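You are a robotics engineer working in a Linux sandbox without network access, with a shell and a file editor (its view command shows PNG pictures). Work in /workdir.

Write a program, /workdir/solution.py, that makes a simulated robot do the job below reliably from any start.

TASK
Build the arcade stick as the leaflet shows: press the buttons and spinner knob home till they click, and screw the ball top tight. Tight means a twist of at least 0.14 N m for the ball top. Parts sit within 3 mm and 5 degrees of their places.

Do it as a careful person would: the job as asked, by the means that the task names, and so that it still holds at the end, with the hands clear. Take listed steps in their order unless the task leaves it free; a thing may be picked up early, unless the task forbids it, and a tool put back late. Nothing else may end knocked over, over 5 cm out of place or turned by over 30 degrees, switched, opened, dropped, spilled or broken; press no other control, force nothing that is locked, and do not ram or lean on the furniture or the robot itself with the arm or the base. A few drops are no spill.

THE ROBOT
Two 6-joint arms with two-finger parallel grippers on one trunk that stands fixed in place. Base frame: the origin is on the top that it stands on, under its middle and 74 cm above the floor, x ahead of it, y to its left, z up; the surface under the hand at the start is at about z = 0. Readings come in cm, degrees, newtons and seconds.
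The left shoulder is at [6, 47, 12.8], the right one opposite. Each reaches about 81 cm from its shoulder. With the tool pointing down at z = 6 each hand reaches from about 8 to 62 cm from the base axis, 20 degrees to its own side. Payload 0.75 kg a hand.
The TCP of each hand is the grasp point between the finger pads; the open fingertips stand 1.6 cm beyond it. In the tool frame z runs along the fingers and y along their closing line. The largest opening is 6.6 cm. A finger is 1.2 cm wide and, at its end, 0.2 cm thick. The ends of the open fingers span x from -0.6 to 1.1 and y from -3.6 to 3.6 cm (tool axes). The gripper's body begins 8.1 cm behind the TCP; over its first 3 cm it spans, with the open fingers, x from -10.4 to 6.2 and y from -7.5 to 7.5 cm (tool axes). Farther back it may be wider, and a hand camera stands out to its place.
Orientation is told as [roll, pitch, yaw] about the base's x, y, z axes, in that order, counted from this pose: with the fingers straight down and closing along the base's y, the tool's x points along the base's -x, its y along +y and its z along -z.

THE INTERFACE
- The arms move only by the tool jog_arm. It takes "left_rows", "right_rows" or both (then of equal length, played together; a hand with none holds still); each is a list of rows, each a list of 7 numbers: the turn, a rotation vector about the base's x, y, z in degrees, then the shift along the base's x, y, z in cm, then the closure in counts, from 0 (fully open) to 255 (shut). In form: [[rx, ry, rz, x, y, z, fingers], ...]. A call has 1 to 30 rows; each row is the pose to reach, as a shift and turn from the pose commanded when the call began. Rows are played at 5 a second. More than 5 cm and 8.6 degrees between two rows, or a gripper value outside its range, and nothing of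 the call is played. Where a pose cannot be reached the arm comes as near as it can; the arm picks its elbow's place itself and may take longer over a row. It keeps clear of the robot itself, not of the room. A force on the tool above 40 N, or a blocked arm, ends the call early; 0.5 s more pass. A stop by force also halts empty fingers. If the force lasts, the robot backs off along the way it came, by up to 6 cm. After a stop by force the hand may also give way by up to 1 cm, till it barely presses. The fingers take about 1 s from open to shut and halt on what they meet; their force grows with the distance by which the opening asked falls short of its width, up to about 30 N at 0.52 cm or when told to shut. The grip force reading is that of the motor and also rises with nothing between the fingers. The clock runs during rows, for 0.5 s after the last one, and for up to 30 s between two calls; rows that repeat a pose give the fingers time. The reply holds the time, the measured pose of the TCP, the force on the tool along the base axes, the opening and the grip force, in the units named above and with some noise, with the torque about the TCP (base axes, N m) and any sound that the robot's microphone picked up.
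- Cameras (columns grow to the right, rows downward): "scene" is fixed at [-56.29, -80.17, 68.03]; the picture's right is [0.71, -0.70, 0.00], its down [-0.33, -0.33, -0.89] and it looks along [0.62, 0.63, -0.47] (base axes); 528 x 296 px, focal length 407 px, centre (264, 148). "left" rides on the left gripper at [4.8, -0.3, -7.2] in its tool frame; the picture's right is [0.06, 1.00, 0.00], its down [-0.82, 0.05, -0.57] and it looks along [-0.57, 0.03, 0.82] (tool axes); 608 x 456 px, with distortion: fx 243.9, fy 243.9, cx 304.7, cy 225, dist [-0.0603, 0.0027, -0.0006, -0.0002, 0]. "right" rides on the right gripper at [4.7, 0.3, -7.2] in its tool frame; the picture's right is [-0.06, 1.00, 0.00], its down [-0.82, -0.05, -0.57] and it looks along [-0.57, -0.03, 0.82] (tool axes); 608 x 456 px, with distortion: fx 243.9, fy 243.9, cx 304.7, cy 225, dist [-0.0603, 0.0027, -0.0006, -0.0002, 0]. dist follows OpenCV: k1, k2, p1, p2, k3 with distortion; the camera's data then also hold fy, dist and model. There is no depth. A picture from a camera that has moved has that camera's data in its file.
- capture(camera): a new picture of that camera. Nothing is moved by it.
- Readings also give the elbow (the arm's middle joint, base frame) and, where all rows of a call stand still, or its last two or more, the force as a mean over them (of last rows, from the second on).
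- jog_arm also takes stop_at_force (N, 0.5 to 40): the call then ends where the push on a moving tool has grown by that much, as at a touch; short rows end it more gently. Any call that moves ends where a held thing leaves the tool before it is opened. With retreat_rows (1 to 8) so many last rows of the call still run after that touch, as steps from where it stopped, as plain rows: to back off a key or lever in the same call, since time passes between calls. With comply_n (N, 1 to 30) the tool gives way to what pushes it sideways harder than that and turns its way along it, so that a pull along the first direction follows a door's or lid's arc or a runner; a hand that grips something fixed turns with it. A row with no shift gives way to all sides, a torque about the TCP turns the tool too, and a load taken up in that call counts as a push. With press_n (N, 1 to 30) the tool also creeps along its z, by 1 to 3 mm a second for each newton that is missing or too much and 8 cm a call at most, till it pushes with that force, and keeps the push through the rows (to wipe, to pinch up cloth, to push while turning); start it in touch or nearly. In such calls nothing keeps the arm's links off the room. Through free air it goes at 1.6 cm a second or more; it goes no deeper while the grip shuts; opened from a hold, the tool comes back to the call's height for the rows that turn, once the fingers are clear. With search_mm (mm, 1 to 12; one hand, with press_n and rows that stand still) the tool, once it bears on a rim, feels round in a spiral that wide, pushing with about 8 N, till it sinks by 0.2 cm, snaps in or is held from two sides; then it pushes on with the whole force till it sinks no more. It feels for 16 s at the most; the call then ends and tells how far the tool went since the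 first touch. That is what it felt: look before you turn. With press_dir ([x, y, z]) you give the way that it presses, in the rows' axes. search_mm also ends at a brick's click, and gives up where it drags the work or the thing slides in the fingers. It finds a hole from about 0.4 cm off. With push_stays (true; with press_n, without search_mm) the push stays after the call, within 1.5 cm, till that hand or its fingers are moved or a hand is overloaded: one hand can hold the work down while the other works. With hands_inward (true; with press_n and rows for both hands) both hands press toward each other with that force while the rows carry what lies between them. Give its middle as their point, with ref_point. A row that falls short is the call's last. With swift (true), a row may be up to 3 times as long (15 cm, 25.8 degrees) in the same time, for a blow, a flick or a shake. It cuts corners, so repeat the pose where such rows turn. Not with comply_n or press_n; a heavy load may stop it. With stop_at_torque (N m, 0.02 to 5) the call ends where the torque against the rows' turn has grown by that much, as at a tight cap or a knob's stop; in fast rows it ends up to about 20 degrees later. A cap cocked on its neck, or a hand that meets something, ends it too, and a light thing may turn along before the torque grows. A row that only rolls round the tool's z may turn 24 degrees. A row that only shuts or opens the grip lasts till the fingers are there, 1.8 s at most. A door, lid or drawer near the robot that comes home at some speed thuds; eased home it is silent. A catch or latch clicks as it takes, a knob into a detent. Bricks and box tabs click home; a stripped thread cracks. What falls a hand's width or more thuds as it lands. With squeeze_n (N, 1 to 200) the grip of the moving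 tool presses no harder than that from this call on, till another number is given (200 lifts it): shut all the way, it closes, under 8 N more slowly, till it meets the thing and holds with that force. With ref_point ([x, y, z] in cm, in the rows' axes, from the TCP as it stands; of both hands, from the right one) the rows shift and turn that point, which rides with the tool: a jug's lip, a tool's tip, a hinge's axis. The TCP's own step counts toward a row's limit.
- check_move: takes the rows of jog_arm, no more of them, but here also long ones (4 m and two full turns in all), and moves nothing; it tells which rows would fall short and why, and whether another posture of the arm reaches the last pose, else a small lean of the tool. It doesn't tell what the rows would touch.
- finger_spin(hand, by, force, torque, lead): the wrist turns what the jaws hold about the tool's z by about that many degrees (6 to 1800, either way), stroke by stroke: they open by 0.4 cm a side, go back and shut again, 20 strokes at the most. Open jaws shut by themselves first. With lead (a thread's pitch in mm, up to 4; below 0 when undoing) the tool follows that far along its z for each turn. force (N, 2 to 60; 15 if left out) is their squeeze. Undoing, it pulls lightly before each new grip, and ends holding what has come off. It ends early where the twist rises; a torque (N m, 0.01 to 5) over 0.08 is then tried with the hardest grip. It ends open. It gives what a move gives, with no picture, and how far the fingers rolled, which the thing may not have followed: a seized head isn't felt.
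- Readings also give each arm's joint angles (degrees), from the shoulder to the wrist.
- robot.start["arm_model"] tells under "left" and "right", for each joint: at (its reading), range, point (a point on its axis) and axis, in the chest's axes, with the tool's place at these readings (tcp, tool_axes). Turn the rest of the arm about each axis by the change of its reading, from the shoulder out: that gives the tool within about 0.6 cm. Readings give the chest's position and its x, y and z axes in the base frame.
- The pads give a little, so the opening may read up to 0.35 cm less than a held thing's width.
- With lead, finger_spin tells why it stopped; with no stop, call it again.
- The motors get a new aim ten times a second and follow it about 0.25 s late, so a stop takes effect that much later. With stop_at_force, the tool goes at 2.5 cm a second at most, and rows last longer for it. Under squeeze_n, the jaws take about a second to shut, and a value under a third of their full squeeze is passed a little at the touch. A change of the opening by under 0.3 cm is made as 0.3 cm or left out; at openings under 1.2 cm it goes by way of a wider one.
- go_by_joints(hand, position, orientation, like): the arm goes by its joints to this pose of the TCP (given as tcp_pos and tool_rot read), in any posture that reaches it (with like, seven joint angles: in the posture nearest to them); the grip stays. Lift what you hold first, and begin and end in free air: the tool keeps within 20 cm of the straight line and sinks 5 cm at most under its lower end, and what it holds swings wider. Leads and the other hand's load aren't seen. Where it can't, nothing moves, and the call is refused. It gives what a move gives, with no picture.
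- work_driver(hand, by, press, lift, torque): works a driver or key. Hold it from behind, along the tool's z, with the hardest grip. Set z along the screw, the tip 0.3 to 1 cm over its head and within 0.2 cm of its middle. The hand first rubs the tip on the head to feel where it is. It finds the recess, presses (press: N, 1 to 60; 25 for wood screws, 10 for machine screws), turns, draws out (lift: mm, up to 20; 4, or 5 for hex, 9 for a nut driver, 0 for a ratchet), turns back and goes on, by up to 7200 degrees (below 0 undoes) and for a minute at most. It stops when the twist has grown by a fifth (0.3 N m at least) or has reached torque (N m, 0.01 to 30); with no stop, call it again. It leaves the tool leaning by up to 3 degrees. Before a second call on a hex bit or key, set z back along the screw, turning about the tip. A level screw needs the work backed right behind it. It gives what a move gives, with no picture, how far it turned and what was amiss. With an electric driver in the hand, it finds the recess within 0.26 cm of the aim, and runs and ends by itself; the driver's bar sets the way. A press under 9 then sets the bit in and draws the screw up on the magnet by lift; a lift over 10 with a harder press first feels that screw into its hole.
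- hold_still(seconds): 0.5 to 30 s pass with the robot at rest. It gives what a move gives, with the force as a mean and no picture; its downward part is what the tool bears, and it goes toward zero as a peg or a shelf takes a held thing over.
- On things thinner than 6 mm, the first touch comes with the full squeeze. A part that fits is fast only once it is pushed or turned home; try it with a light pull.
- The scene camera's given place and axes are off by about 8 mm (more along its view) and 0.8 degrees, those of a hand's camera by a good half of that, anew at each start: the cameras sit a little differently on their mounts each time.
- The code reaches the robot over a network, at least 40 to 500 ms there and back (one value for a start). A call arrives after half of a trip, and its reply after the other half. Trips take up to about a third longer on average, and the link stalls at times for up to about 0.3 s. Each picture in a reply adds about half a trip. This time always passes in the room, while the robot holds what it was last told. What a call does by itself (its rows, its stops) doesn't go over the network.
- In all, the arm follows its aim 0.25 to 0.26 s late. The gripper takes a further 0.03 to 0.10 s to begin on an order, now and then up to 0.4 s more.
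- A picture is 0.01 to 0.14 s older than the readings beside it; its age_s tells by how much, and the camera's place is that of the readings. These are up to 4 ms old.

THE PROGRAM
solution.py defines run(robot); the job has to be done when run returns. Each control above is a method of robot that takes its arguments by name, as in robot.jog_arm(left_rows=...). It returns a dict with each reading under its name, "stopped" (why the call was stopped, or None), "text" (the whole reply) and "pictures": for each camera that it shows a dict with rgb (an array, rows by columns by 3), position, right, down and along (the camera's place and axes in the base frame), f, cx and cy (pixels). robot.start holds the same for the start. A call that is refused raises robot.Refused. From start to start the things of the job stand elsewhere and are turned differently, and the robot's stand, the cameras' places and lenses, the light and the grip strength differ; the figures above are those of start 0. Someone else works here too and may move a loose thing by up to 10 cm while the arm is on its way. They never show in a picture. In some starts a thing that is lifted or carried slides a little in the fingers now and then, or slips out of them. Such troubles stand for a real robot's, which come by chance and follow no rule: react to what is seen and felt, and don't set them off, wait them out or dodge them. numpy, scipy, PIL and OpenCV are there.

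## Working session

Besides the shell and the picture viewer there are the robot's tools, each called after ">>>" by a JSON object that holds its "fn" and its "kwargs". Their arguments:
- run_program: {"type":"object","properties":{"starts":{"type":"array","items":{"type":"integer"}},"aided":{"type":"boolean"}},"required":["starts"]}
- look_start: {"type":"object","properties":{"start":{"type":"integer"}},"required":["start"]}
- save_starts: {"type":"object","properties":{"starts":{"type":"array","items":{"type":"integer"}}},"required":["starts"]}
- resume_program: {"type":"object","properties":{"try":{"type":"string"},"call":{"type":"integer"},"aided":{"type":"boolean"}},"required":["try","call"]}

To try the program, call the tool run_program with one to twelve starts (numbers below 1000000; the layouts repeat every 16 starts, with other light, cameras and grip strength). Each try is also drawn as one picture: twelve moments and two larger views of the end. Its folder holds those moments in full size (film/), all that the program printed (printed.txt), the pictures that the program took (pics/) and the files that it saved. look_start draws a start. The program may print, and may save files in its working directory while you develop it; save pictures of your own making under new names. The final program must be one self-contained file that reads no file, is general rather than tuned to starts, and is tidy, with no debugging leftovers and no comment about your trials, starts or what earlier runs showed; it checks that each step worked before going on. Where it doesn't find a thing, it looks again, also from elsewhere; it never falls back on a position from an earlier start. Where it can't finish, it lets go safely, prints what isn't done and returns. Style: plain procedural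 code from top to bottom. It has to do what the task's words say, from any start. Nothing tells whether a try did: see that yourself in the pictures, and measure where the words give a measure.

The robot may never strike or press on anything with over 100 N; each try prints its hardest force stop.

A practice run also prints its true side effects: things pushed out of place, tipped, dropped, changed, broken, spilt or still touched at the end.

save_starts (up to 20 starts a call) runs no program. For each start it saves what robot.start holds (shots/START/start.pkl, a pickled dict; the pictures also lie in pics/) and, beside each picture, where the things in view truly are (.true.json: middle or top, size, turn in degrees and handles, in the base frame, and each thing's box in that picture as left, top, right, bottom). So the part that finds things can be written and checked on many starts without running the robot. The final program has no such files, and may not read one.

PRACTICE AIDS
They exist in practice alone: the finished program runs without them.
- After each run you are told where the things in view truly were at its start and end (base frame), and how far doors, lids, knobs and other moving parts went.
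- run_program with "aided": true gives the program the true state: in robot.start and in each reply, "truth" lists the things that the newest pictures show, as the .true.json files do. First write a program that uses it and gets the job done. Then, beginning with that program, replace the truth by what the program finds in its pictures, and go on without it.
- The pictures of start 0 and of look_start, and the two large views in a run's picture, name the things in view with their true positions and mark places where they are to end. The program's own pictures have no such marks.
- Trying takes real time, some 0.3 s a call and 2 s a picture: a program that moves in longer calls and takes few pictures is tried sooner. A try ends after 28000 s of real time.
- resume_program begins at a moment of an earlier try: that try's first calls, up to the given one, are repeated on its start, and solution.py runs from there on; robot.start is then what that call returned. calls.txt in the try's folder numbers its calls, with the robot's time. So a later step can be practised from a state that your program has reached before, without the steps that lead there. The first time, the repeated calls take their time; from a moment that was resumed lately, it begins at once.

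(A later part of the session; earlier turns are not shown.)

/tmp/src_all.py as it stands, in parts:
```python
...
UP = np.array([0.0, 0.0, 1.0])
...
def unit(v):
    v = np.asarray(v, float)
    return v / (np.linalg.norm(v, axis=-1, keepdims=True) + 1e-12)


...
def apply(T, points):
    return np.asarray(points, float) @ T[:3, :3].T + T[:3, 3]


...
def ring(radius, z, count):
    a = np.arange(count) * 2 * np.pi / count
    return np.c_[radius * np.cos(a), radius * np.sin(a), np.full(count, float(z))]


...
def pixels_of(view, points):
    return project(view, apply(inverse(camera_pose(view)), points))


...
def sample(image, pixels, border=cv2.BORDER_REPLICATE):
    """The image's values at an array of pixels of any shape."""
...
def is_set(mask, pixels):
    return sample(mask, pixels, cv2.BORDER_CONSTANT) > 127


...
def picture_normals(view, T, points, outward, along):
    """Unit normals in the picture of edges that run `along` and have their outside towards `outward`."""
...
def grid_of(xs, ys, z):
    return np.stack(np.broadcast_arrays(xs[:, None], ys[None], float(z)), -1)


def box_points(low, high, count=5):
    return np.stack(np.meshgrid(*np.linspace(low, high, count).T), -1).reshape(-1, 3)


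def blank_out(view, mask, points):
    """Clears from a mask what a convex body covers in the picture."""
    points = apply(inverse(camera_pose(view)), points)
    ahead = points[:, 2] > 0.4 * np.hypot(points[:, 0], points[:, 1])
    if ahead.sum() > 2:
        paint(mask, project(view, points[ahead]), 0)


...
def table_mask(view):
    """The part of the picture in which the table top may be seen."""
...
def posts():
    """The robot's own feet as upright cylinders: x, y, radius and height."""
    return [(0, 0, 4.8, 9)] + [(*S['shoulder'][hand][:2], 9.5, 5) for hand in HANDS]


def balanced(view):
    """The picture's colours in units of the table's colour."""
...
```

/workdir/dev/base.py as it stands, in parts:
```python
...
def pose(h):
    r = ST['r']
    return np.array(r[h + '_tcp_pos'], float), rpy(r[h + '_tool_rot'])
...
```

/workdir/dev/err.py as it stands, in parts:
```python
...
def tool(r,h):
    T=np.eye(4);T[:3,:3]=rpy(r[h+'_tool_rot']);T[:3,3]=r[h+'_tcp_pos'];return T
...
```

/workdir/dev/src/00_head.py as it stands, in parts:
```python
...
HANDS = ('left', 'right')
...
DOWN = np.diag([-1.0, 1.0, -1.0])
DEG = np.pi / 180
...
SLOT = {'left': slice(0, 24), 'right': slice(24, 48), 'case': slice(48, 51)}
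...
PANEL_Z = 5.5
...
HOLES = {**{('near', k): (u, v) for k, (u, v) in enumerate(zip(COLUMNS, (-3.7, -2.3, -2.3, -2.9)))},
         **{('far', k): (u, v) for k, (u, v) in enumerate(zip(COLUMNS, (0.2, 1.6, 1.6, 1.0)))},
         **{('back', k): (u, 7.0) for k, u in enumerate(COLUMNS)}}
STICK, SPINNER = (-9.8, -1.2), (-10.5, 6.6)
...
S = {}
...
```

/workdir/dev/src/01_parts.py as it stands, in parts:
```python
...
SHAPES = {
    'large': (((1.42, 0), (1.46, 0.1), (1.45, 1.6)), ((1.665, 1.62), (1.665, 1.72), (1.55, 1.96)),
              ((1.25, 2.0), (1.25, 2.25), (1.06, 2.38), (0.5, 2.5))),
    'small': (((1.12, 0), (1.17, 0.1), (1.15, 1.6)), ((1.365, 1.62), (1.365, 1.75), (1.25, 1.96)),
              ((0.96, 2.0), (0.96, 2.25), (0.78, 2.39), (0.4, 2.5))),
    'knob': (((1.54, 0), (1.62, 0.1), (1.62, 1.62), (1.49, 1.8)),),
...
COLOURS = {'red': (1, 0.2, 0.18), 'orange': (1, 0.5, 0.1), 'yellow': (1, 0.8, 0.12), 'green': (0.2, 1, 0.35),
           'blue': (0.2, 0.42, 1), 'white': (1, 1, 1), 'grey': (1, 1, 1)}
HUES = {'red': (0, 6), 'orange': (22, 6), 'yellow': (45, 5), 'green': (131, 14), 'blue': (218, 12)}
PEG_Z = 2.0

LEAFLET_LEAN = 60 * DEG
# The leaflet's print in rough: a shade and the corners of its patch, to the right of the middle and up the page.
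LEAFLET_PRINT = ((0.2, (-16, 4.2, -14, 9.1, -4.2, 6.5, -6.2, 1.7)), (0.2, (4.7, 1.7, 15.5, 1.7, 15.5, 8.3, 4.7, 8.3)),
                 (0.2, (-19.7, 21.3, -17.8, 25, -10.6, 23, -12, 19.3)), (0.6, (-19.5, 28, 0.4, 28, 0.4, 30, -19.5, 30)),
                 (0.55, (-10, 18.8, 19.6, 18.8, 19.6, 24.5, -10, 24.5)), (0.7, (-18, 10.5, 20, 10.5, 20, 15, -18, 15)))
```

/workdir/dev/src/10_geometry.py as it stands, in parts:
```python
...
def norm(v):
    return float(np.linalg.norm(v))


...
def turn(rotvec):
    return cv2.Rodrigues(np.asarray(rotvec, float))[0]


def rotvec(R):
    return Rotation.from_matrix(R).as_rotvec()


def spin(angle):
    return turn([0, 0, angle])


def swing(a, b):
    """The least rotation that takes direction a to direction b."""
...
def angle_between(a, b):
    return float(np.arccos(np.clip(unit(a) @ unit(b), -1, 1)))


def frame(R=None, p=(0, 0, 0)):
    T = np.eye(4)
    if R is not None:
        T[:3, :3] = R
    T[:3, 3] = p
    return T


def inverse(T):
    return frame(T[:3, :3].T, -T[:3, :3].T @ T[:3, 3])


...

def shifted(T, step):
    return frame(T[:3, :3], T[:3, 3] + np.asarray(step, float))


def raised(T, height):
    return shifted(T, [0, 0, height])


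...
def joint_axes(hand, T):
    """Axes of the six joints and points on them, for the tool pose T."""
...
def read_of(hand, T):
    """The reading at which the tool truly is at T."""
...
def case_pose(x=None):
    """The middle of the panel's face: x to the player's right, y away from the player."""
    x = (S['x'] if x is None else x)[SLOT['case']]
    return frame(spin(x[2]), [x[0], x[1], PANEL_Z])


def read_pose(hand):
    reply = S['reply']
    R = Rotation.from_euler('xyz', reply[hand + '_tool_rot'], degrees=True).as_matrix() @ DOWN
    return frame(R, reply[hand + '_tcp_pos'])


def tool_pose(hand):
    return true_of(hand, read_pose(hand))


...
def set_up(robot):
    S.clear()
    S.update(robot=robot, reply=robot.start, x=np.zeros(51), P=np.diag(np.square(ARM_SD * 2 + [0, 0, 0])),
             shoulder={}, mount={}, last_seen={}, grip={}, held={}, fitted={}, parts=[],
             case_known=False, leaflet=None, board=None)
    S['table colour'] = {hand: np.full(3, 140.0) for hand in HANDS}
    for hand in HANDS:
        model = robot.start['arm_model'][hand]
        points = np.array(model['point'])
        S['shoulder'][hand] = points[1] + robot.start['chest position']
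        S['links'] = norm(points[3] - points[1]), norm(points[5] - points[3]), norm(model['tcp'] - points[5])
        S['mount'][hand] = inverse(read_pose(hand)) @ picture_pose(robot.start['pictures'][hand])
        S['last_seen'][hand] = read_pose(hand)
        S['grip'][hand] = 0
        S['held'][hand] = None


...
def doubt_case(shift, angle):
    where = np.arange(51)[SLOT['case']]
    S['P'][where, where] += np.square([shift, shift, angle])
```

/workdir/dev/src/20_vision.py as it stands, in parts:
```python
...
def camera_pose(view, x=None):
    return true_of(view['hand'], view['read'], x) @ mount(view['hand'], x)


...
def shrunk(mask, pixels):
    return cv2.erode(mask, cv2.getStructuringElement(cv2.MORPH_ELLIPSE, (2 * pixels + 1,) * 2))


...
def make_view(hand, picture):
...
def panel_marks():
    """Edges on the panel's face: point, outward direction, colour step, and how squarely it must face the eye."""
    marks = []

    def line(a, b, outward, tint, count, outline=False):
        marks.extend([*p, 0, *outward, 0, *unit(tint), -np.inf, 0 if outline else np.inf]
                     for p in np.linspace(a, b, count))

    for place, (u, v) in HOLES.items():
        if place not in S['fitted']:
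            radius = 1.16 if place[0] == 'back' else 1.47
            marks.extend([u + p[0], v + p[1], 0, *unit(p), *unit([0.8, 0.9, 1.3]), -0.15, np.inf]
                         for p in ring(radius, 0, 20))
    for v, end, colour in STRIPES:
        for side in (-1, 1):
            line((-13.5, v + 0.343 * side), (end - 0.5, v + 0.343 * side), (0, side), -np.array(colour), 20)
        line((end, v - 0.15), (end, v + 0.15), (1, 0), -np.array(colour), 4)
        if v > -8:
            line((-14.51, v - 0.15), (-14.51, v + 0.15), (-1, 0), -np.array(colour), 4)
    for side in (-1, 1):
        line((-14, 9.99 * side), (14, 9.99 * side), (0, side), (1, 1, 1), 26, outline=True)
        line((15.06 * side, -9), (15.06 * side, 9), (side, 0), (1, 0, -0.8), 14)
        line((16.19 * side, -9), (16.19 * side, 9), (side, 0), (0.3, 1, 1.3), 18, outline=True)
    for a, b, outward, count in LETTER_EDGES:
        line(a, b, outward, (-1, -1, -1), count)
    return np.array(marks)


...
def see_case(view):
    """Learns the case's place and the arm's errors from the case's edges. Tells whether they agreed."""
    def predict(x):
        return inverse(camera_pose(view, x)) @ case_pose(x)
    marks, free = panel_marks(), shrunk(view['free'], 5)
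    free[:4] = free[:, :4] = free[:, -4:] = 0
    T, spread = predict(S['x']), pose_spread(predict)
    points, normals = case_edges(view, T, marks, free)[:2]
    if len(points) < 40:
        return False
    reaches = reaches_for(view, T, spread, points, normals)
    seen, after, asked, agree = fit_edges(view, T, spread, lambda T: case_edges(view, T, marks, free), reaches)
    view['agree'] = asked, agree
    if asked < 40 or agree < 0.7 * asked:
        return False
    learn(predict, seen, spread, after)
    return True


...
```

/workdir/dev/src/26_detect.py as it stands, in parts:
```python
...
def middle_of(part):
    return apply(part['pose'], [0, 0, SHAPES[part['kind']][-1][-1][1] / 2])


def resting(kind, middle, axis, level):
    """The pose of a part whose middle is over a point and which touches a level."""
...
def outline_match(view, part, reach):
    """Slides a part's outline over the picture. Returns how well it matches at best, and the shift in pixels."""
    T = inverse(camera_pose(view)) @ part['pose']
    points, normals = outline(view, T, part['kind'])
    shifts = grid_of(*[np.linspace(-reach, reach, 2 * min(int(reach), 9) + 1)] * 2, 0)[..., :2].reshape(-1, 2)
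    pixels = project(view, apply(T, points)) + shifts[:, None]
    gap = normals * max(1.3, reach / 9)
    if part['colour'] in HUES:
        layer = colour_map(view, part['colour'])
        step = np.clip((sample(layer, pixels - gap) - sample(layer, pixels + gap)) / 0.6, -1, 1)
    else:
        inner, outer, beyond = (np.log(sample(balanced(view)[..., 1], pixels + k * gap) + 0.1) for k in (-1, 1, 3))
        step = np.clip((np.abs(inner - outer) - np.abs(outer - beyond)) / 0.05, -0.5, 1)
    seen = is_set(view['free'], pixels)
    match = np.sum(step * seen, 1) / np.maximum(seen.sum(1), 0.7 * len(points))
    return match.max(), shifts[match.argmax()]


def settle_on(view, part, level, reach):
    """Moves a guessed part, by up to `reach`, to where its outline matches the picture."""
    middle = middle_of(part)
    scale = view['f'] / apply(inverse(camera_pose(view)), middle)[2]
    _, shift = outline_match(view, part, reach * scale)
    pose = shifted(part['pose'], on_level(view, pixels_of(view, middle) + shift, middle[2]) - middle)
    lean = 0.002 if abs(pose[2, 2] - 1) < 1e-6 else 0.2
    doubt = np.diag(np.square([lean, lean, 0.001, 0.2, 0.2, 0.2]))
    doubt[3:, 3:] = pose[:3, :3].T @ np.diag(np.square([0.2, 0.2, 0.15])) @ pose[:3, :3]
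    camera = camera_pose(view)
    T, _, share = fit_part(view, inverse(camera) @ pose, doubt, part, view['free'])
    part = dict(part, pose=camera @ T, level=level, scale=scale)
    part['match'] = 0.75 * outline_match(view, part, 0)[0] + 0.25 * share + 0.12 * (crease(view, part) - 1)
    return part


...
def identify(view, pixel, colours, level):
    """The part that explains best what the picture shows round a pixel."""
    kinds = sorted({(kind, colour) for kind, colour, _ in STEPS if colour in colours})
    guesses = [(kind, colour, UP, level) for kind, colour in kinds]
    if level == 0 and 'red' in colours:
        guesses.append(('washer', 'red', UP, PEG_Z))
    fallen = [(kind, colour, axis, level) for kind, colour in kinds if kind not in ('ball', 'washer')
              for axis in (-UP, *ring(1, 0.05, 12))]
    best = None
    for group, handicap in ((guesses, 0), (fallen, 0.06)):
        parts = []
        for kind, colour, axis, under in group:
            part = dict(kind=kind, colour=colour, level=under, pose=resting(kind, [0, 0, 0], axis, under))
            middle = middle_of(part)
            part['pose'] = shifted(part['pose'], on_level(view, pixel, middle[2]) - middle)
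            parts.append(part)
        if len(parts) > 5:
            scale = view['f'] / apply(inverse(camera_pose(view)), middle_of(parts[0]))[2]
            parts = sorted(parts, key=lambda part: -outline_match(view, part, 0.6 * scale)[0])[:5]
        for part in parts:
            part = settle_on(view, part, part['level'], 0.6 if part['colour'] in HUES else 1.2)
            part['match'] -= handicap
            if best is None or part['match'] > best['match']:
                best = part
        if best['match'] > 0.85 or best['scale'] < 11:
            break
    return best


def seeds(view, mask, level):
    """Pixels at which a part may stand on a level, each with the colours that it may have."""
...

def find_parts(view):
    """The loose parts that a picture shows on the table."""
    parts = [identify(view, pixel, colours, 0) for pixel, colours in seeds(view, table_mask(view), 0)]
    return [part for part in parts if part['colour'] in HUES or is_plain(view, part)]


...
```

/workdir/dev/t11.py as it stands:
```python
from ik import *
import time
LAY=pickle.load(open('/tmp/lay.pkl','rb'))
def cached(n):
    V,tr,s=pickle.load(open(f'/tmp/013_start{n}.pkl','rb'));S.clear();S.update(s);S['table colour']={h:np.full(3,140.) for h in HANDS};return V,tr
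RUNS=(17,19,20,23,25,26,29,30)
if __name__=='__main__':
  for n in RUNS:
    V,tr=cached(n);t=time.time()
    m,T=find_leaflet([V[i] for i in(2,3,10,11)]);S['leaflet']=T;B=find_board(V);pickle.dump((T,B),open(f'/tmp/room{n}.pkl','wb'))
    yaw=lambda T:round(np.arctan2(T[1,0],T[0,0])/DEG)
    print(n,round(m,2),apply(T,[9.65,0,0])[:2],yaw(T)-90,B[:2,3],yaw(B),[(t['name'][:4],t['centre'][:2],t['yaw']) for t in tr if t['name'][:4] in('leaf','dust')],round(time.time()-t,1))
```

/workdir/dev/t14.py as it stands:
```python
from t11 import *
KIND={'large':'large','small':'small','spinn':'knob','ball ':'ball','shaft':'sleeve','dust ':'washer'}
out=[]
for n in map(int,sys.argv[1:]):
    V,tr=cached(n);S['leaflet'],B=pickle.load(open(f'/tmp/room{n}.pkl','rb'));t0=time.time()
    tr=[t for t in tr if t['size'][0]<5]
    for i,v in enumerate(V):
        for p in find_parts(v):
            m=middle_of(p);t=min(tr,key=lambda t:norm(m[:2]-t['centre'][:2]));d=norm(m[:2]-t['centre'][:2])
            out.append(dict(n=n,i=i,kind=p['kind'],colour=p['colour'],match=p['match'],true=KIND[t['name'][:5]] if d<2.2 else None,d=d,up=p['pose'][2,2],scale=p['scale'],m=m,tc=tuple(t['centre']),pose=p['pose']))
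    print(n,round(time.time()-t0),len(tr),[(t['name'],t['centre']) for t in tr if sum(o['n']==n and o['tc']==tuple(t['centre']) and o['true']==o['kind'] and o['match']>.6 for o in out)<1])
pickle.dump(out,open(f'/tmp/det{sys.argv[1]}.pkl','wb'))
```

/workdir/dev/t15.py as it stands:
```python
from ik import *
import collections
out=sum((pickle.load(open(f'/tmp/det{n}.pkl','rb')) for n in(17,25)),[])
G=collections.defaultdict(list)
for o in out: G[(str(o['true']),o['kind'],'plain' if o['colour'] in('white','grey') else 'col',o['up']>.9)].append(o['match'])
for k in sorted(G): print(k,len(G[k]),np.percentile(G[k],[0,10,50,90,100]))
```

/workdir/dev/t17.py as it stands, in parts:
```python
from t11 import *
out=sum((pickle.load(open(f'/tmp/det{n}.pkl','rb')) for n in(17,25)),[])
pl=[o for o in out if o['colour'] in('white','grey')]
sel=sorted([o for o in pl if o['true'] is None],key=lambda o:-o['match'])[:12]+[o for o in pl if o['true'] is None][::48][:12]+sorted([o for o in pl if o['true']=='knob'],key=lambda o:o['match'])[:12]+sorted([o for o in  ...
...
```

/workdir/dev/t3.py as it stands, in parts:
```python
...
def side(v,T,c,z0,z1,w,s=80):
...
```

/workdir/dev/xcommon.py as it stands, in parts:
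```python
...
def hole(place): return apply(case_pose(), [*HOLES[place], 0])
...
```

View /workdir/pics/a.png

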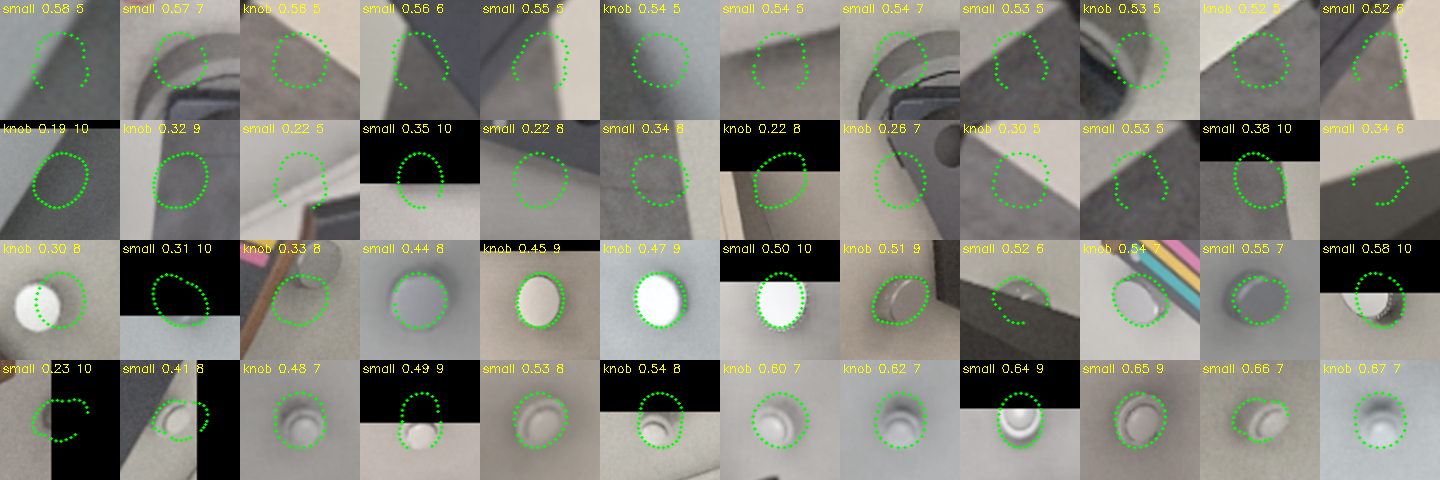

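```bash
cd /workdir/dev; python - <<'E'
s=open('src/26_detect.py').read()
s=s.replace('''    shifts = grid_of(''','''    if part['colour'] not in HUES and part['pose'][2, 2] > 0.9:
        rim = ring(*TOP_RIMS[part['kind']], 40)
        outward = unit(rim * [1, 1, 0])
        points = np.vstack([points, rim])
        normals = np.vstack([normals, picture_normals(view, T, rim, outward, np.cross(UP, outward))[1]])
    shifts = grid_of(''')
s=s.replace("np.abs(inner - outer) - np.abs(outer - beyond)) / 0.05, -0.5, 1)","np.abs(inner - outer) - 0.6 * np.abs(outer - beyond)) / 0.06, -0.3, 1)")
s=s.replace("0.6 if part['colour'] in HUES else 1.2)","0.6 if part['colour'] in HUES else 1.5)")
a=s.index('def find_parts')
s=s[:a]+'''def is_likely(view, part):
    """Whether a part shows in full and, if it has no colour to tell it by, stands free on the table."""
    inside = np.vstack([ring(0.9 * r, z, 12) for r, z in np.vstack(SHAPES[part['kind']])])
    pixels = pixels_of(view, apply(part['pose'], inside))
    if is_set(view['free'], pixels).mean() < 0.8 or part['match'] < 0.45:
        return False
    if part['colour'] in HUES:
        return True
    values = sample(balanced(view), pixels)
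    plain = (values.min(1) > 0.7 * values.max(1)) & (values.max(1) > 0.25)
    around = sample(balanced(view)[..., 1], pixels_of(view, ring(3.2, -0.5, 32) + middle_of(part)))
    return plain.mean() > 0.9 and (part['level'] > 0 or np.mean(around > 0.6 * max(around.max(), 0.85)) > 0.6)


def find_parts(view):
    """The loose parts that a picture shows on the table."""
    parts = [identify(view, pixel, colours, 0) for pixel, colours in seeds(view, table_mask(view), 0)]
    return [part for part in parts if is_likely(view, part)]
'''
open('src/26_detect.py','w').write(s)
s=open('src/01_parts.py').read()
s=s.replace("PEG_Z","TOP_RIMS = {'small': (1.35, 1.72), 'knob': (1.52, 1.78)}\nPEG_Z")
open('src/01_parts.py','w').write(s)
E
export OMP_NUM_THREADS=1 OPENBLAS_NUM_THREADS=1; python t14.py 17 19 20 23 & python t14.py 25 26 29 30; wait; python t15.py; python t17.py
```

```text
17 12 16 []
19 12 16 []
20 13 16 [('large arcade button', [20.6, -54.1, 1.2])]
23 13 16 [('ball top', [18.3, 54.3, 1.6])]
25 13 15 []
26 14 16 []
29 12 16 [('dust washer', [41.9, 32.1, 2.1])]
30 15 16 [('small arcade button', [17.8, 55.0, 1.2])]
('None', 'ball', 'col', np.True_) 1 [0.9 0.9 0.9 0.9 0.9]
('None', 'knob', 'plain', np.True_) 28 [0.45 0.45 0.49 0.55 0.58]
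('None', 'large', 'col', np.True_) 1 [0.87 0.87 0.87 0.87 0.87]
('None', 'sleeve', 'col', np.True_) 1 [0.49 0.49 0.49 0.49 0.49]
('None', 'small', 'plain', np.True_) 40 [0.45 0.47 0.52 0.61 0.73]
('None', 'washer', 'col', np.True_) 1 [0.95 0.95 0.95 0.95 0.95]
('ball', 'ball', 'col', np.True_) 11 [0.7  0.77 0.87 0.93 0.93]
('ball', 'large', 'col', np.True_) 8 [0.76 0.76 0.82 0.86 0.87]
('ball', 'washer', 'col', np.True_) 4 [0.76 0.77 0.82 0.88 0.89]
('knob', 'knob', 'plain', np.True_) 15 [0.52 0.67 0.74 0.82 0.86]
('large', 'ball', 'col', np.True_) 1 [0.6 0.6 0.6 0.6 0.6]
('large', 'large', 'col', np.True_) 234 [0.47 0.72 0.87 0.96 1.  ]
('sleeve', 'sleeve', 'col', np.True_) 23 [0.52 0.6  0.78 0.89 0.91]
('small', 'knob', 'plain', np.True_) 1 [0.49 0.49 0.49 0.49 0.49]
('small', 'small', 'col', np.True_) 56 [0.47 0.84 0.94 0.98 1.  ]
('small', 'small', 'plain', np.True_) 56 [0.49 0.73 0.87 0.95 0.97]
('washer', 'washer', 'col', np.True_) 20 [0.93 0.94 0.95 0.95 0.95]
```

```bash
cd /workdir/dev; python - <<'E'
s=open('src/01_parts.py').read()
s=s.replace("PEG_Z = 2.0\n",'''PEG_Z = 2.0

# How a part is held: the height on its axis that the pads take, how far beyond the TCP that lies,
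# and the opening to take it, to let it go and as it reads while it is held.
GRIPS = {'large': dict(height=1.75, depth=1.15, take=4.8, leave=3.9, width=3.15),
         'small': dict(height=1.75, depth=1.15, take=4.2, leave=3.3, width=2.55),
         'knob': dict(height=1.1, depth=1.1, take=4.8, leave=3.9, width=3.08),
         'sleeve': dict(height=1.7, depth=1.1, take=3.0, leave=2.2, width=1.22),
         'washer': dict(height=0.1, depth=1.0, take=5.4, leave=4.6, width=3.65),
         'ball': dict(height=1.55, depth=0.75, take=5.0, leave=4.4, width=3.3)}

# Heights of a part's foot over the panel: where it meets its seat, where it has entered,
# where the fingers let it go and where it is home.
SEATS = {'large': dict(mouth=0, entered=-0.6, free=-1.15, home=-1.62),
         'small': dict(mouth=0, entered=-0.6, free=-1.15, home=-1.62),
         'knob': dict(mouth=1.5, entered=1.3, free=0.9, home=0.4),
         'sleeve': dict(mouth=3.6, entered=3.1, free=0.7, home=0.1),
         'washer': dict(mouth=3.6, entered=2.2, free=0.9, home=0.1),
         'ball': dict(mouth=3.6, entered=3.35, free=3.0, home=2.75)}
''')
open('src/01_parts.py','w').write(s)

s=open('src/10_geometry.py').read()
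s=s.replace('''def shifted(''','''def spread_in(T, doubts):
    """The covariance of the pose T, whose errors are independent turns and shifts in the frame that T is given in."""
    back = T[:3, :3].T
    A = np.block([[back, np.zeros((3, 3))], [back @ np.cross(np.eye(3), T[:3, 3]).T, back]])
    return A @ np.diag(np.square(doubts)) @ A.T


def shifted(''')
s=s.replace('''def read_pose(hand):''','''def seat_pose(place, height):
    """The pose of a part that stands on the axis of its place, with its foot so high over the panel."""
    return case_pose() @ frame(None, [*HOLES.get(place, SPINNER if place == 'knob' else STICK), height])


def read_pose(hand):''')
s=s.replace("case_known=False, leaflet=None, board=None)","leaflet=None, board=None, heard='')")
s+='''

def place_case(where):
    S['x'][SLOT['case']] = where
    S['P'][SLOT['case']] = S['P'][:, SLOT['case']] = 0
    doubt_case(3, 0.1)
'''
open('src/10_geometry.py','w').write(s)

s=open('src/20_vision.py').read()
s=s.replace('''        if place not in S['fitted']:
            radius = 1.16 if place[0] == 'back' else 1.47
            marks.extend([u + p[0], v + p[1], 0, *unit(p), *unit([0.8, 0.9, 1.3]), -0.15, np.inf]
                         for p in ring(radius, 0, 20))
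''','''        if place in S['fitted']:
            part = S['fitted'][place]
            radius, z, tint, facing = SHAPES[part['kind']][1][0][0], 0.05, -unit(COLOURS[part['colour']]), -0.4
        else:
            radius, z, tint, facing = 1.16 if place[0] == 'back' else 1.47, 0, unit([0.8, 0.9, 1.3]), -0.15
        marks.extend([u + p[0], v + p[1], z, *unit(p), *tint, facing, np.inf] for p in ring(radius, 0, 20))
''')
s=s.replace('''    free[:4] = free[:, :4] = free[:, -4:] = 0
''','''    free[:4] = free[:, :4] = free[:, -4:] = 0
    for place, part in S['fitted'].items():
        piece = SHAPES[part['kind']][-1]
        home = seat_pose(place, SEATS[part['kind']]['home'])
        blank_out(view, free, apply(home, np.vstack([ring(radius, z, 16) for radius, z in piece])))
''')
open('src/20_vision.py','w').write(s)

s=open('src/26_detect.py').read()
s=s.replace('''    doubt = np.diag(np.square([lean, lean, 0.001, 0.2, 0.2, 0.2]))
    doubt[3:, 3:] = pose[:3, :3].T @ np.diag(np.square([0.2, 0.2, 0.15])) @ pose[:3, :3]
''','''    doubt = spread_in(shifted(pose, -apply(pose, [0, 0, 1])), [lean, lean, lean, 0.2, 0.2, 0.15])
''')
a=s.index('def find_parts')
s=s[:a]+'''def panel_mask(view):
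    """The part of the picture in which a loose part may be seen on the panel."""
    outside = np.full_like(view['free'], 255)
    blank_out(view, outside, apply(case_pose(), box_points([-15.5, -9.7, 1.3], [15.5, 9.7, 1.3], 9)))
    mask = view['free'] & ~outside
    for place, part in S['fitted'].items():
        home = seat_pose(place, SEATS[part['kind']]['home'])
        rims = [ring(radius + 0.25, max(z, PANEL_Z - home[2, 3]), 16) for radius, z in np.vstack(SHAPES[part['kind']])]
        blank_out(view, mask, apply(home, np.vstack(rims)))
    return mask


def apart(a, b):
    return norm((middle_of(a) - middle_of(b))[:2])


def alike(colour, other):
    return colour == other or (colour not in HUES and other not in HUES)


def forget(part):
    S['parts'] = [other for other in S['parts'] if other is not part]


def note_parts(view, levels=(0,)):
    """Brings the list of loose parts up to date with a picture."""
    camera = camera_pose(view)[:3, 3]
    for level in levels:
        mask = panel_mask(view) if level else table_mask(view)
        found = [identify(view, pixel, colours, level) for pixel, colours in seeds(view, mask, level)]
        found = sorted((part for part in found if is_likely(view, part)), key=lambda part: part['match'])
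        clear = shrunk(mask, 12)
        for old in S['parts']:
            away = middle_of(old) - camera
            if ((old['level'] == PANEL_Z) == (level == PANEL_Z) and norm(away[:2]) < min(-1.1 * away[2], 35)
                    and is_set(clear, pixels_of(view, middle_of(old)[None]))[0]
                    and not any(apart(old, part) < 2.5 and alike(old['colour'], part['colour']) for part in found)):
                old['votes'] = old['votes'] - 0.2 if norm(away) > 22 else -1
        for part in found:
            same = [old for old in S['parts'] if apart(old, part) < 2.5 and alike(old['colour'], part['colour'])]
            votes = min(part['match'] - 0.42 + sum(max(old['votes'], 0) for old in same), 1.0)
            best = max([part] + same, key=lambda p: p['scale'] * (p['match'] - 0.3) * (1.3 if p is part else 1))
            for old in same:
                forget(old)
            S['parts'].append(dict(best, votes=votes))
    S['parts'] = [part for part in S['parts'] if part['votes'] > 0]


def see_hole(view, ball):
    """The direction from the ball's middle to its hole, if the picture shows the hole."""
    camera = camera_pose(view)[:3, 3]
    centre = apply(ball['pose'], [0, 0, 1.55])
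    across = grid_of(*[np.linspace(-0.9, 0.9, 61)] * 2, 0)
    inside = np.linalg.norm(across, axis=-1) < 0.9
    across[..., 2] = np.sqrt(np.maximum(1 - np.sum(across ** 2, -1), 0))
    directions = across @ swing(UP, camera - centre).T
    pixels = pixels_of(view, centre + 1.55 * directions)
    inside &= is_set(view['free'], pixels)
    red = sample(balanced(view)[..., 0], pixels)
    dark = np.where(inside, cv2.GaussianBlur(red, (0, 0), 1.5) / (cv2.morphologyEx(
        red, cv2.MORPH_CLOSE, cv2.getStructuringElement(cv2.MORPH_ELLIPSE, (19, 19))) + 0.02), 1)
    ball['dark'] = dark.min()
    if dark.min() > 0.5:
        return None
    labels = ndimage.label(dark < (dark.min() + 1) / 2)[0]
    return unit(directions[labels == labels.flat[dark.argmin()]].mean(0))
'''
open('src/26_detect.py','w').write(s)
E
cat > src/28_plan.py <<'E'


# ---------------------------------------------------------------- planning round the obstacles

def gripper_points(opening):
    """Balls that fill the gripper, as x, y, z in the tool frame and radius; those of the fingertips have none."""
    balls = []
    for back in (0, 0.4, 0.9, 1.6, 2.5, 3.6, 5, 6.5, 8):
        for x in np.linspace(-0.4 * back, 0.9 + 0.17 * back, 3):
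            balls += [(x, side * (opening / 2 + 0.25 + 0.42 * back), 1.6 - back, 0.08 * back) for side in (-1, 1)]
    for x in np.linspace(-9.9, 5.7, 7):
        for y in np.linspace(-7, 7, 7):
            if abs(y) < 3 or abs(x) < 5:
                balls += [(x, y, z, 1.5) for z in (-9, -12)]
    return np.array(balls + [(5.5, y, -7.2, 2.2) for y in (-1.5, 1.5)] + [(0, 0, z, 5.5) for z in (-16, -20)])


def box_gap(T, points, half):
    return np.max(np.abs(apply(inverse(T), points)) - half, -1)


def gaps(poses, balls, level=None, without=None):
    """For each tool pose, its distance from each obstacle. The fingertips may come close to the level worked on."""
    points = np.einsum('nij,kj->nki', poses[:, :3, :3], balls[:, :3]) + poses[:, None, :3, 3]
    tips = 1.2 * (balls[:, 3] < 0.1)
    solids = [points[..., 2] + tips * (level == 0), 71 - points[..., 0],
              box_gap(case_pose(), points + UP * PANEL_Z / 2, [16.3, 10.3, PANEL_Z / 2]) + tips * (level == PANEL_Z)]
    if S['board'] is not None:
        solids.append(box_gap(S['board'], points, [9.5, 2.7, 1.2 if level == PEG_Z else 2.4]) + tips * (level == PEG_Z))
    if S['leaflet'] is not None:
        x, y, z = np.moveaxis(apply(inverse(S['leaflet']), points), -1, 0)
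        solids.append(np.max([z * np.cos(LEAFLET_LEAN) - x * np.sin(LEAFLET_LEAN), np.abs(y) - 21, z - 27], 0) - 0.5)
    columns = posts() + [(-1, 0, 3, 70)] + [(*S['shoulder'][hand][:2], 5, 17) for hand in HANDS]
    columns += [(*seat_pose('knob', 0)[:2, 3], 0.4, PANEL_Z + 1.5), (*seat_pose('ball', 0)[:2, 3], 0.5, PANEL_Z + 3.6)]
    for place, part in S['fitted'].items():
        home = seat_pose(place, SEATS[part['kind']]['home'])
        columns += [(*home[:2, 3], *np.max(piece, 0) + [0, home[2, 3]]) for piece in SHAPES[part['kind']][-2:]]
    for part in S['parts']:
        if part is not without and part['votes'] > 0.15:
            radius = np.vstack(SHAPES[part['kind']])[:, 0].max() + (0.2 if part['pose'][2, 2] > 0.9 else 0.8)
            columns.append((*middle_of(part)[:2], radius, 2 * middle_of(part)[2] - part['level'] + 0.2))
    low, high = points.min((0, 1)), points.max((0, 1))
    for x, y, radius, top in columns:
        if low[2] < top + 8 and np.all(np.abs(np.clip([x, y], low[:2], high[:2]) - [x, y]) < radius + 8):
            solids.append(np.maximum(np.hypot(points[..., 0] - x, points[..., 1] - y) - radius, points[..., 2] - top))
    return np.min(np.array(solids) - balls[:, 3], -1).T


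def strain(hand, poses):
    """For each tool pose, a cost that grows towards the limits of the arm and is endless beyond them."""
    upper, fore, palm = S['links']
    fingers = poses[:, :3, 2]
    reach = poses[:, :3, 3] - palm * fingers - S['shoulder'][hand]
    span = np.linalg.norm(reach, axis=1)
    slope = np.arcsin(reach[:, 2] / span) - np.arccos(np.clip((fore ** 2 + span ** 2 - upper ** 2) / (2 * fore * span), -1, 1))
    outward = unit(reach * [1, 1, 0])
    forearm = outward * np.cos(slope)[:, None] + UP * np.sin(slope)[:, None]
    pitch = np.arccos(np.sum(forearm * fingers, 1))
    hinge = unit(np.cross(forearm, fingers))
    twist = np.arccos(np.clip(np.sum(hinge * np.cross(UP, outward), 1), -1, 1))
    roll = np.arccos(np.clip(np.sum(hinge * poses[:, :3, 1], 1), -1, 1))
    cost = np.maximum(span - 53, 0) ** 2 / 14 + np.maximum(20 - span, 0) ** 2 / 30 + 0.25 * roll ** 2 + twist ** 2
    ok = (span < 59.3) & (span > 13) & (pitch > 14 * DEG) & (pitch < 119 * DEG) & (roll < 150 * DEG) & (twist < 75 * DEG)
    return np.where(ok, cost, np.inf)


def best_pose(hand, poses, opening, level, without=None):
    """Of some tool poses, the cost of the best and that pose. Each is come down upon from 5 cm above."""
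    poses = np.array(poses)
    cost = np.maximum(strain(hand, poses), strain(hand, poses + frame(None, 5 * UP) - np.eye(4)))
    able = np.isfinite(cost)
    if able.any():
        gap = gaps(poses[able], gripper_points(opening), level, without)
        cost[able] += np.where(gap.min(1) < 0.1, np.inf, 3 * np.sum(np.maximum(1.1 - gap, 0) ** 2, 1))
    return cost.min(), poses[cost.argmin()]


def holding_pose(part, R):
    """The tool's pose, with the axes R, for holding a part."""
    grip = GRIPS[part['kind']]
    T = frame(R, apply(part['pose'], [0, 0, grip['height']]) - R @ [0.25, 0, grip['depth']])
    lowest = apply(T, [[0, 0, 1.6], [0.9, 0, 1.6]])[:, 2].min()
    floor = 0 if part['level'] == PEG_Z else part['level']
    return raised(T, max(floor + (-0.05 if part['kind'] == 'washer' else 0.15) - lowest, 0))


def lean_of(part):
    return angle_between(part['pose'][:3, 2], UP)


def best_hold(hand, part, tilt, opening, without, yaws=np.arange(0, 360, 10) * DEG):
    poses = [holding_pose(part, attitude(yaw, tilt)) for yaw in yaws]
    return best_pose(hand, poses, GRIPS[part['kind']][opening], part['level'], without)


def free_spots(part):
    """Places on the table and on the panel where a part may be set down, as x, y, level and room."""
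    table = grid_of(np.arange(8, 50, 2.0), np.arange(-42, 43, 2.0), 0).reshape(-1, 3)
    panel = apply(case_pose(), grid_of(np.arange(-13, 13.1, 1.3), np.arange(-7.6, 7.7, 1.9), 0).reshape(-1, 3))
    holes = np.array([seat_pose(place, 0)[:3, 3] for place in HOLES])
    panel = panel[np.linalg.norm(panel[:, None] - holes, axis=-1).min(1) > 3.6]
    spots = []
    for points, level in ((table, 0), (panel, PANEL_Z)):
        gap = gaps(np.array([frame(None, point) for point in points]), np.array([[0, 0, -3.0, 0]]), None, part)
        room = np.delete(gap, [0, 2] if level else [0], 1).min(1)
        spots += [(x, y, level, r) for (x, y, _), r in zip(points, room) if r > (2.0 if level else 3.5)]
    return np.array(spots)


def set_at(part, spot, axis=UP):
    return dict(part, level=spot[2], pose=resting(part['kind'], spot[:3], axis, spot[2]))


def plan_carry(part, place):
    """How to bring an upright part to its place, or to a spot from which a hand can.

    Returns the hand, its pose for taking, its pose for putting, and the spot, which is None for the place itself.
    """
    goal = dict(part, level=PANEL_Z, pose=seat_pose(place, SEATS[part['kind']]['free']))
    ways = [(hand, tilt) for hand in HANDS for tilt in np.array([0, 7, 14, 22, 30, 40, -12, -24]) * DEG]
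    takes = {way: best_hold(way[0], part, way[1], 'take', part) for way in ways}
    puts = {way: best_hold(way[0], goal, way[1], 'leave', part) for way in ways}
    take_cost = {way: takes[way][0] + (way[1] / (30 * DEG)) ** 2 for way in ways}
    put_cost = {way: puts[way][0] + (way[1] / ((1 if place == 'ball' else 15) * DEG)) ** 2 for way in ways}
    way = min(ways, key=lambda way: take_cost[way] + put_cost[way])
    best = take_cost[way] + put_cost[way], (way[0], takes[way][1], puts[way][1], None)
    penalty = 50 if part['kind'] == 'washer' else 2
    if best[0] > min(take_cost.values()) + min(put_cost.values()) + penalty:
        firsts, seconds = (sorted(ways, key=cost.get)[:4] for cost in (take_cost, put_cost))
        shoulders = np.array([S['shoulder'][ways[0][0]][:2] for ways in (firsts, seconds)])
        spots = free_spots(part)
        radii = np.linalg.norm(spots[:, None, :2] - shoulders, axis=-1)
        order = np.sum(np.maximum(np.abs(radii - 42) - 9, 0) ** 2, 1) / 14 - 0.2 * np.minimum(spots[:, 3], 6)
        for spot in spots[np.argsort(order + 0.1 * spots[:, 2])[:12]]:
            holds = {way: best_hold(way[0], set_at(part, spot), way[1], 'take', part, np.arange(0, 360, 20) * DEG)
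                     for way in set(firsts + seconds)}
            way = min(firsts, key=lambda way: take_cost[way] + holds[way][0])
            cost = (take_cost[way] + holds[way][0] + min(holds[way][0] + put_cost[way] for way in seconds)
                    + penalty + 0.1 * spot[2] + 0.2 * max(6 - spot[3], 0))
            if cost < best[0]:
                best = cost, (way[0], takes[way][1], holds[way][1], spot)
    S['cost'] = best[0]
    return best[1] if np.isfinite(best[0]) else None
E
cat > src/30_motion.py <<'E'


# ---------------------------------------------------------------- moving

def call(control, **arguments):
    S['reply'] = getattr(S['robot'], control)(**arguments)
    S['heard'] += ' '.join(line for line in S['reply']['text'].split('\n') if 'heard' in line)
    return S['reply']


def play(hand, reads, **options):
    """Moves through poses, given as they should read. Tells whether the arm went all the way."""
    reads = [read_pose(hand)] + list(reads)
    for first in range(1, len(reads), 30):
        start = reads[first - 1]
        rows = [[*map(float, rotvec(T[:3, :3] @ start[:3, :3].T) / DEG), *map(float, T[:3, 3] - start[:3, 3]),
                 S['grip'][hand]] for T in reads[first:first + 30]]
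        if call('jog_arm', **{hand + '_rows': rows}, **options)['stopped']:
            return False
    return True


def stay(hand, rows, **options):
    return play(hand, [read_pose(hand)] * rows, **options)


def line(a, b, step):
    """Poses on the straight way from a to b."""
    rotation, shift = rotvec(b[:3, :3] @ a[:3, :3].T), b[:3, 3] - a[:3, 3]
    count = int(max(norm(shift) / step, norm(rotation) / (6 * DEG))) + 1
    return [frame(turn(rotation * k) @ a[:3, :3], a[:3, 3] + shift * k) for k in np.arange(1, count + 1) / count]


def nudge(hand, shift, rotation=(0, 0, 0), step=0.6, **options):
    read = read_pose(hand)
    return play(hand, line(read, frame(turn(rotation) @ read[:3, :3], read[:3, 3] + shift), step), **options)


def lower(hand, T, heights):
    """Comes down on the pose T in steps, which keeps the joints' friction on one side."""
    for height in heights:
        now = tool_pose(hand)
        shift, rotation = T[:3, 3] + height * UP - now[:3, 3], rotvec(T[:3, :3] @ now[:3, :3].T)
        shift[2] = min(shift[2], -0.08)
        if not nudge(hand, shift, rotation * (norm(rotation) > 0.7 * DEG)):
            return False
    return True


def rise(hand, height):
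    goal = tool_pose(hand)[2, 3] + height
    for _ in range(4):
        missing = goal - tool_pose(hand)[2, 3]
        if missing < 0.5:
            break
        nudge(hand, (missing + 0.5) * UP)


def push_way(hand):
    """The way to press in so that the soft joints give a force straight down."""
    T = read_pose(hand)
    axes, points = joint_axes(hand, T)
    J = np.cross(axes, T[:3, 3] + 1.6 * T[:3, 2] - points)
    return [*map(float, unit(unit(J.T @ (J @ -UP / STIFFNESS)) - 0.5 * UP))]


def want_opening(hand, opening):
    S['grip'][hand] = int(np.clip(round((6.6 - opening) * 38.4), 0, 255))


def set_grip(hand, opening):
    want_opening(hand, opening)
    return stay(hand, 6)


def look(hand):
    return make_view(hand, S['robot'].capture(camera=hand)['pictures'][hand])


def bearing(hand, point):
    reach = np.asarray(point)[:2] - S['shoulder'][hand][:2]
    return np.arctan2(reach[1], reach[0])


def attitude(yaw, tilt=0.0):
    """The tool's axes with its camera behind it as seen along yaw, the fingers pointing ahead by tilt."""
    return spin(yaw) @ turn([0, -tilt, 0]) @ DOWN


def polar(hand, T):
    """A pose as seen from the shoulder: bearing, radius, height, roll of the wrist and lean of the tool."""
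    azimuth = bearing(hand, T[:3, 3])
    R = spin(-azimuth) @ T[:3, :3]
    lean = swing(-UP, R[:, 2])
    upright = lean.T @ R @ DOWN
    return np.r_[azimuth, norm((T[:3, 3] - S['shoulder'][hand])[:2]), T[2, 3],
                 np.arctan2(upright[1, 0], upright[0, 0]), rotvec(lean)[:2]]


def pose_at(hand, q):
    place = S['shoulder'][hand] * [1, 1, 0] + [q[1] * np.cos(q[0]), q[1] * np.sin(q[0]), q[2]]
    return frame(spin(q[0]) @ turn([q[4], q[5], 0]) @ spin(q[3]) @ DOWN, place)


def arc(hand, corners):
    """Poses on the way round the shoulder through some polar poses, with a short rest at each."""
    poses = []
    for a, b in zip(corners, corners[1:]):
        d = np.abs(b - a)
        count = int(np.ceil(max(norm([d[0] * max(a[1], b[1]), d[1], d[2]]) / 3.2,
                                (abs(b[0] + b[3] - a[0] - a[3]) + norm(d[4:]) + 0.5 * d[0]) / (7 * DEG))))
        poses += [pose_at(hand, a + (b - a) * min(k / count, 1)) for k in range(1, count + 2) if count]
    return poses


def route(hand, goal):
    """The lowest way to a pose that keeps the gripper and what it holds clear of everything."""
    balls = gripper_points(max(S['reply'][hand + '_opening'], 6.6 - S['grip'][hand] / 38.4))
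    if S['held'][hand]:
        balls = np.vstack([balls, [*apply(S['held'][hand]['grip'], [0, 0, 1.2]), 1.9]])
    first, last = polar(hand, tool_pose(hand)), polar(hand, goal)
    best = (np.inf, None)
    for radius in (99, 44, 32):
        for height in np.arange(min(first[2], last[2]), 31, 2) if min(first[2], last[2]) < 31 else [31]:
            ends = [np.r_[q[:2], max(q[2], height), q[3:]] for q in (first, last)]
            inner = [np.r_[q[0], min(q[1], radius), q[2:]] for q in ends]
            cruise = np.array(arc(hand, [ends[0], *inner, ends[1]]) or [goal])
            gap = gaps(cruise, balls).min()
            cost = 4 * max(2.5 - gap, 0) ** 2 + 0.1 * height + 0.02 * len(cruise) + 20 * np.isinf(strain(hand, cruise)).mean()
            if cost < best[0]:
                best = cost, [first, ends[0], *inner, ends[1], last]
            if gap > 2.5:
                break
    return arc(hand, best[1]) or [goal]


def travel(hand, goal):
    """Brings a hand to a pose in free air, after the other hand has made room. Tells whether it got there."""
    other = HANDS[hand == 'left']
    if abs(tool_pose(other)[1, 3]) < 38 and S['busy'] != hand:
        S['busy'] = other
        park(other)
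    S['busy'] = hand
    if not play(hand, [read_of(hand, T) for T in route(hand, goal)]):
        return False
    return norm(tool_pose(hand)[:3, 3] - goal[:3, 3]) < 3


def park(hand):
    return travel(hand, pose_at(hand, [0, 30, 24, 0, 0, 0]))
E
python - <<'E'
s=open('/workdir/dev/src/00_head.py').read()
s=s.replace("\nPANEL_Z","STIFFNESS = np.array([43, 265, 227, 10, 37, 10.0])\n\nPANEL_Z",1)
open('/workdir/dev/src/00_head.py','w').write(s)
s=open('/workdir/dev/src/10_geometry.py').read()
s=s.replace("heard='')","heard='', busy=None)")
open('/workdir/dev/src/10_geometry.py','w').write(s)
E
```

```text
(no output)
```

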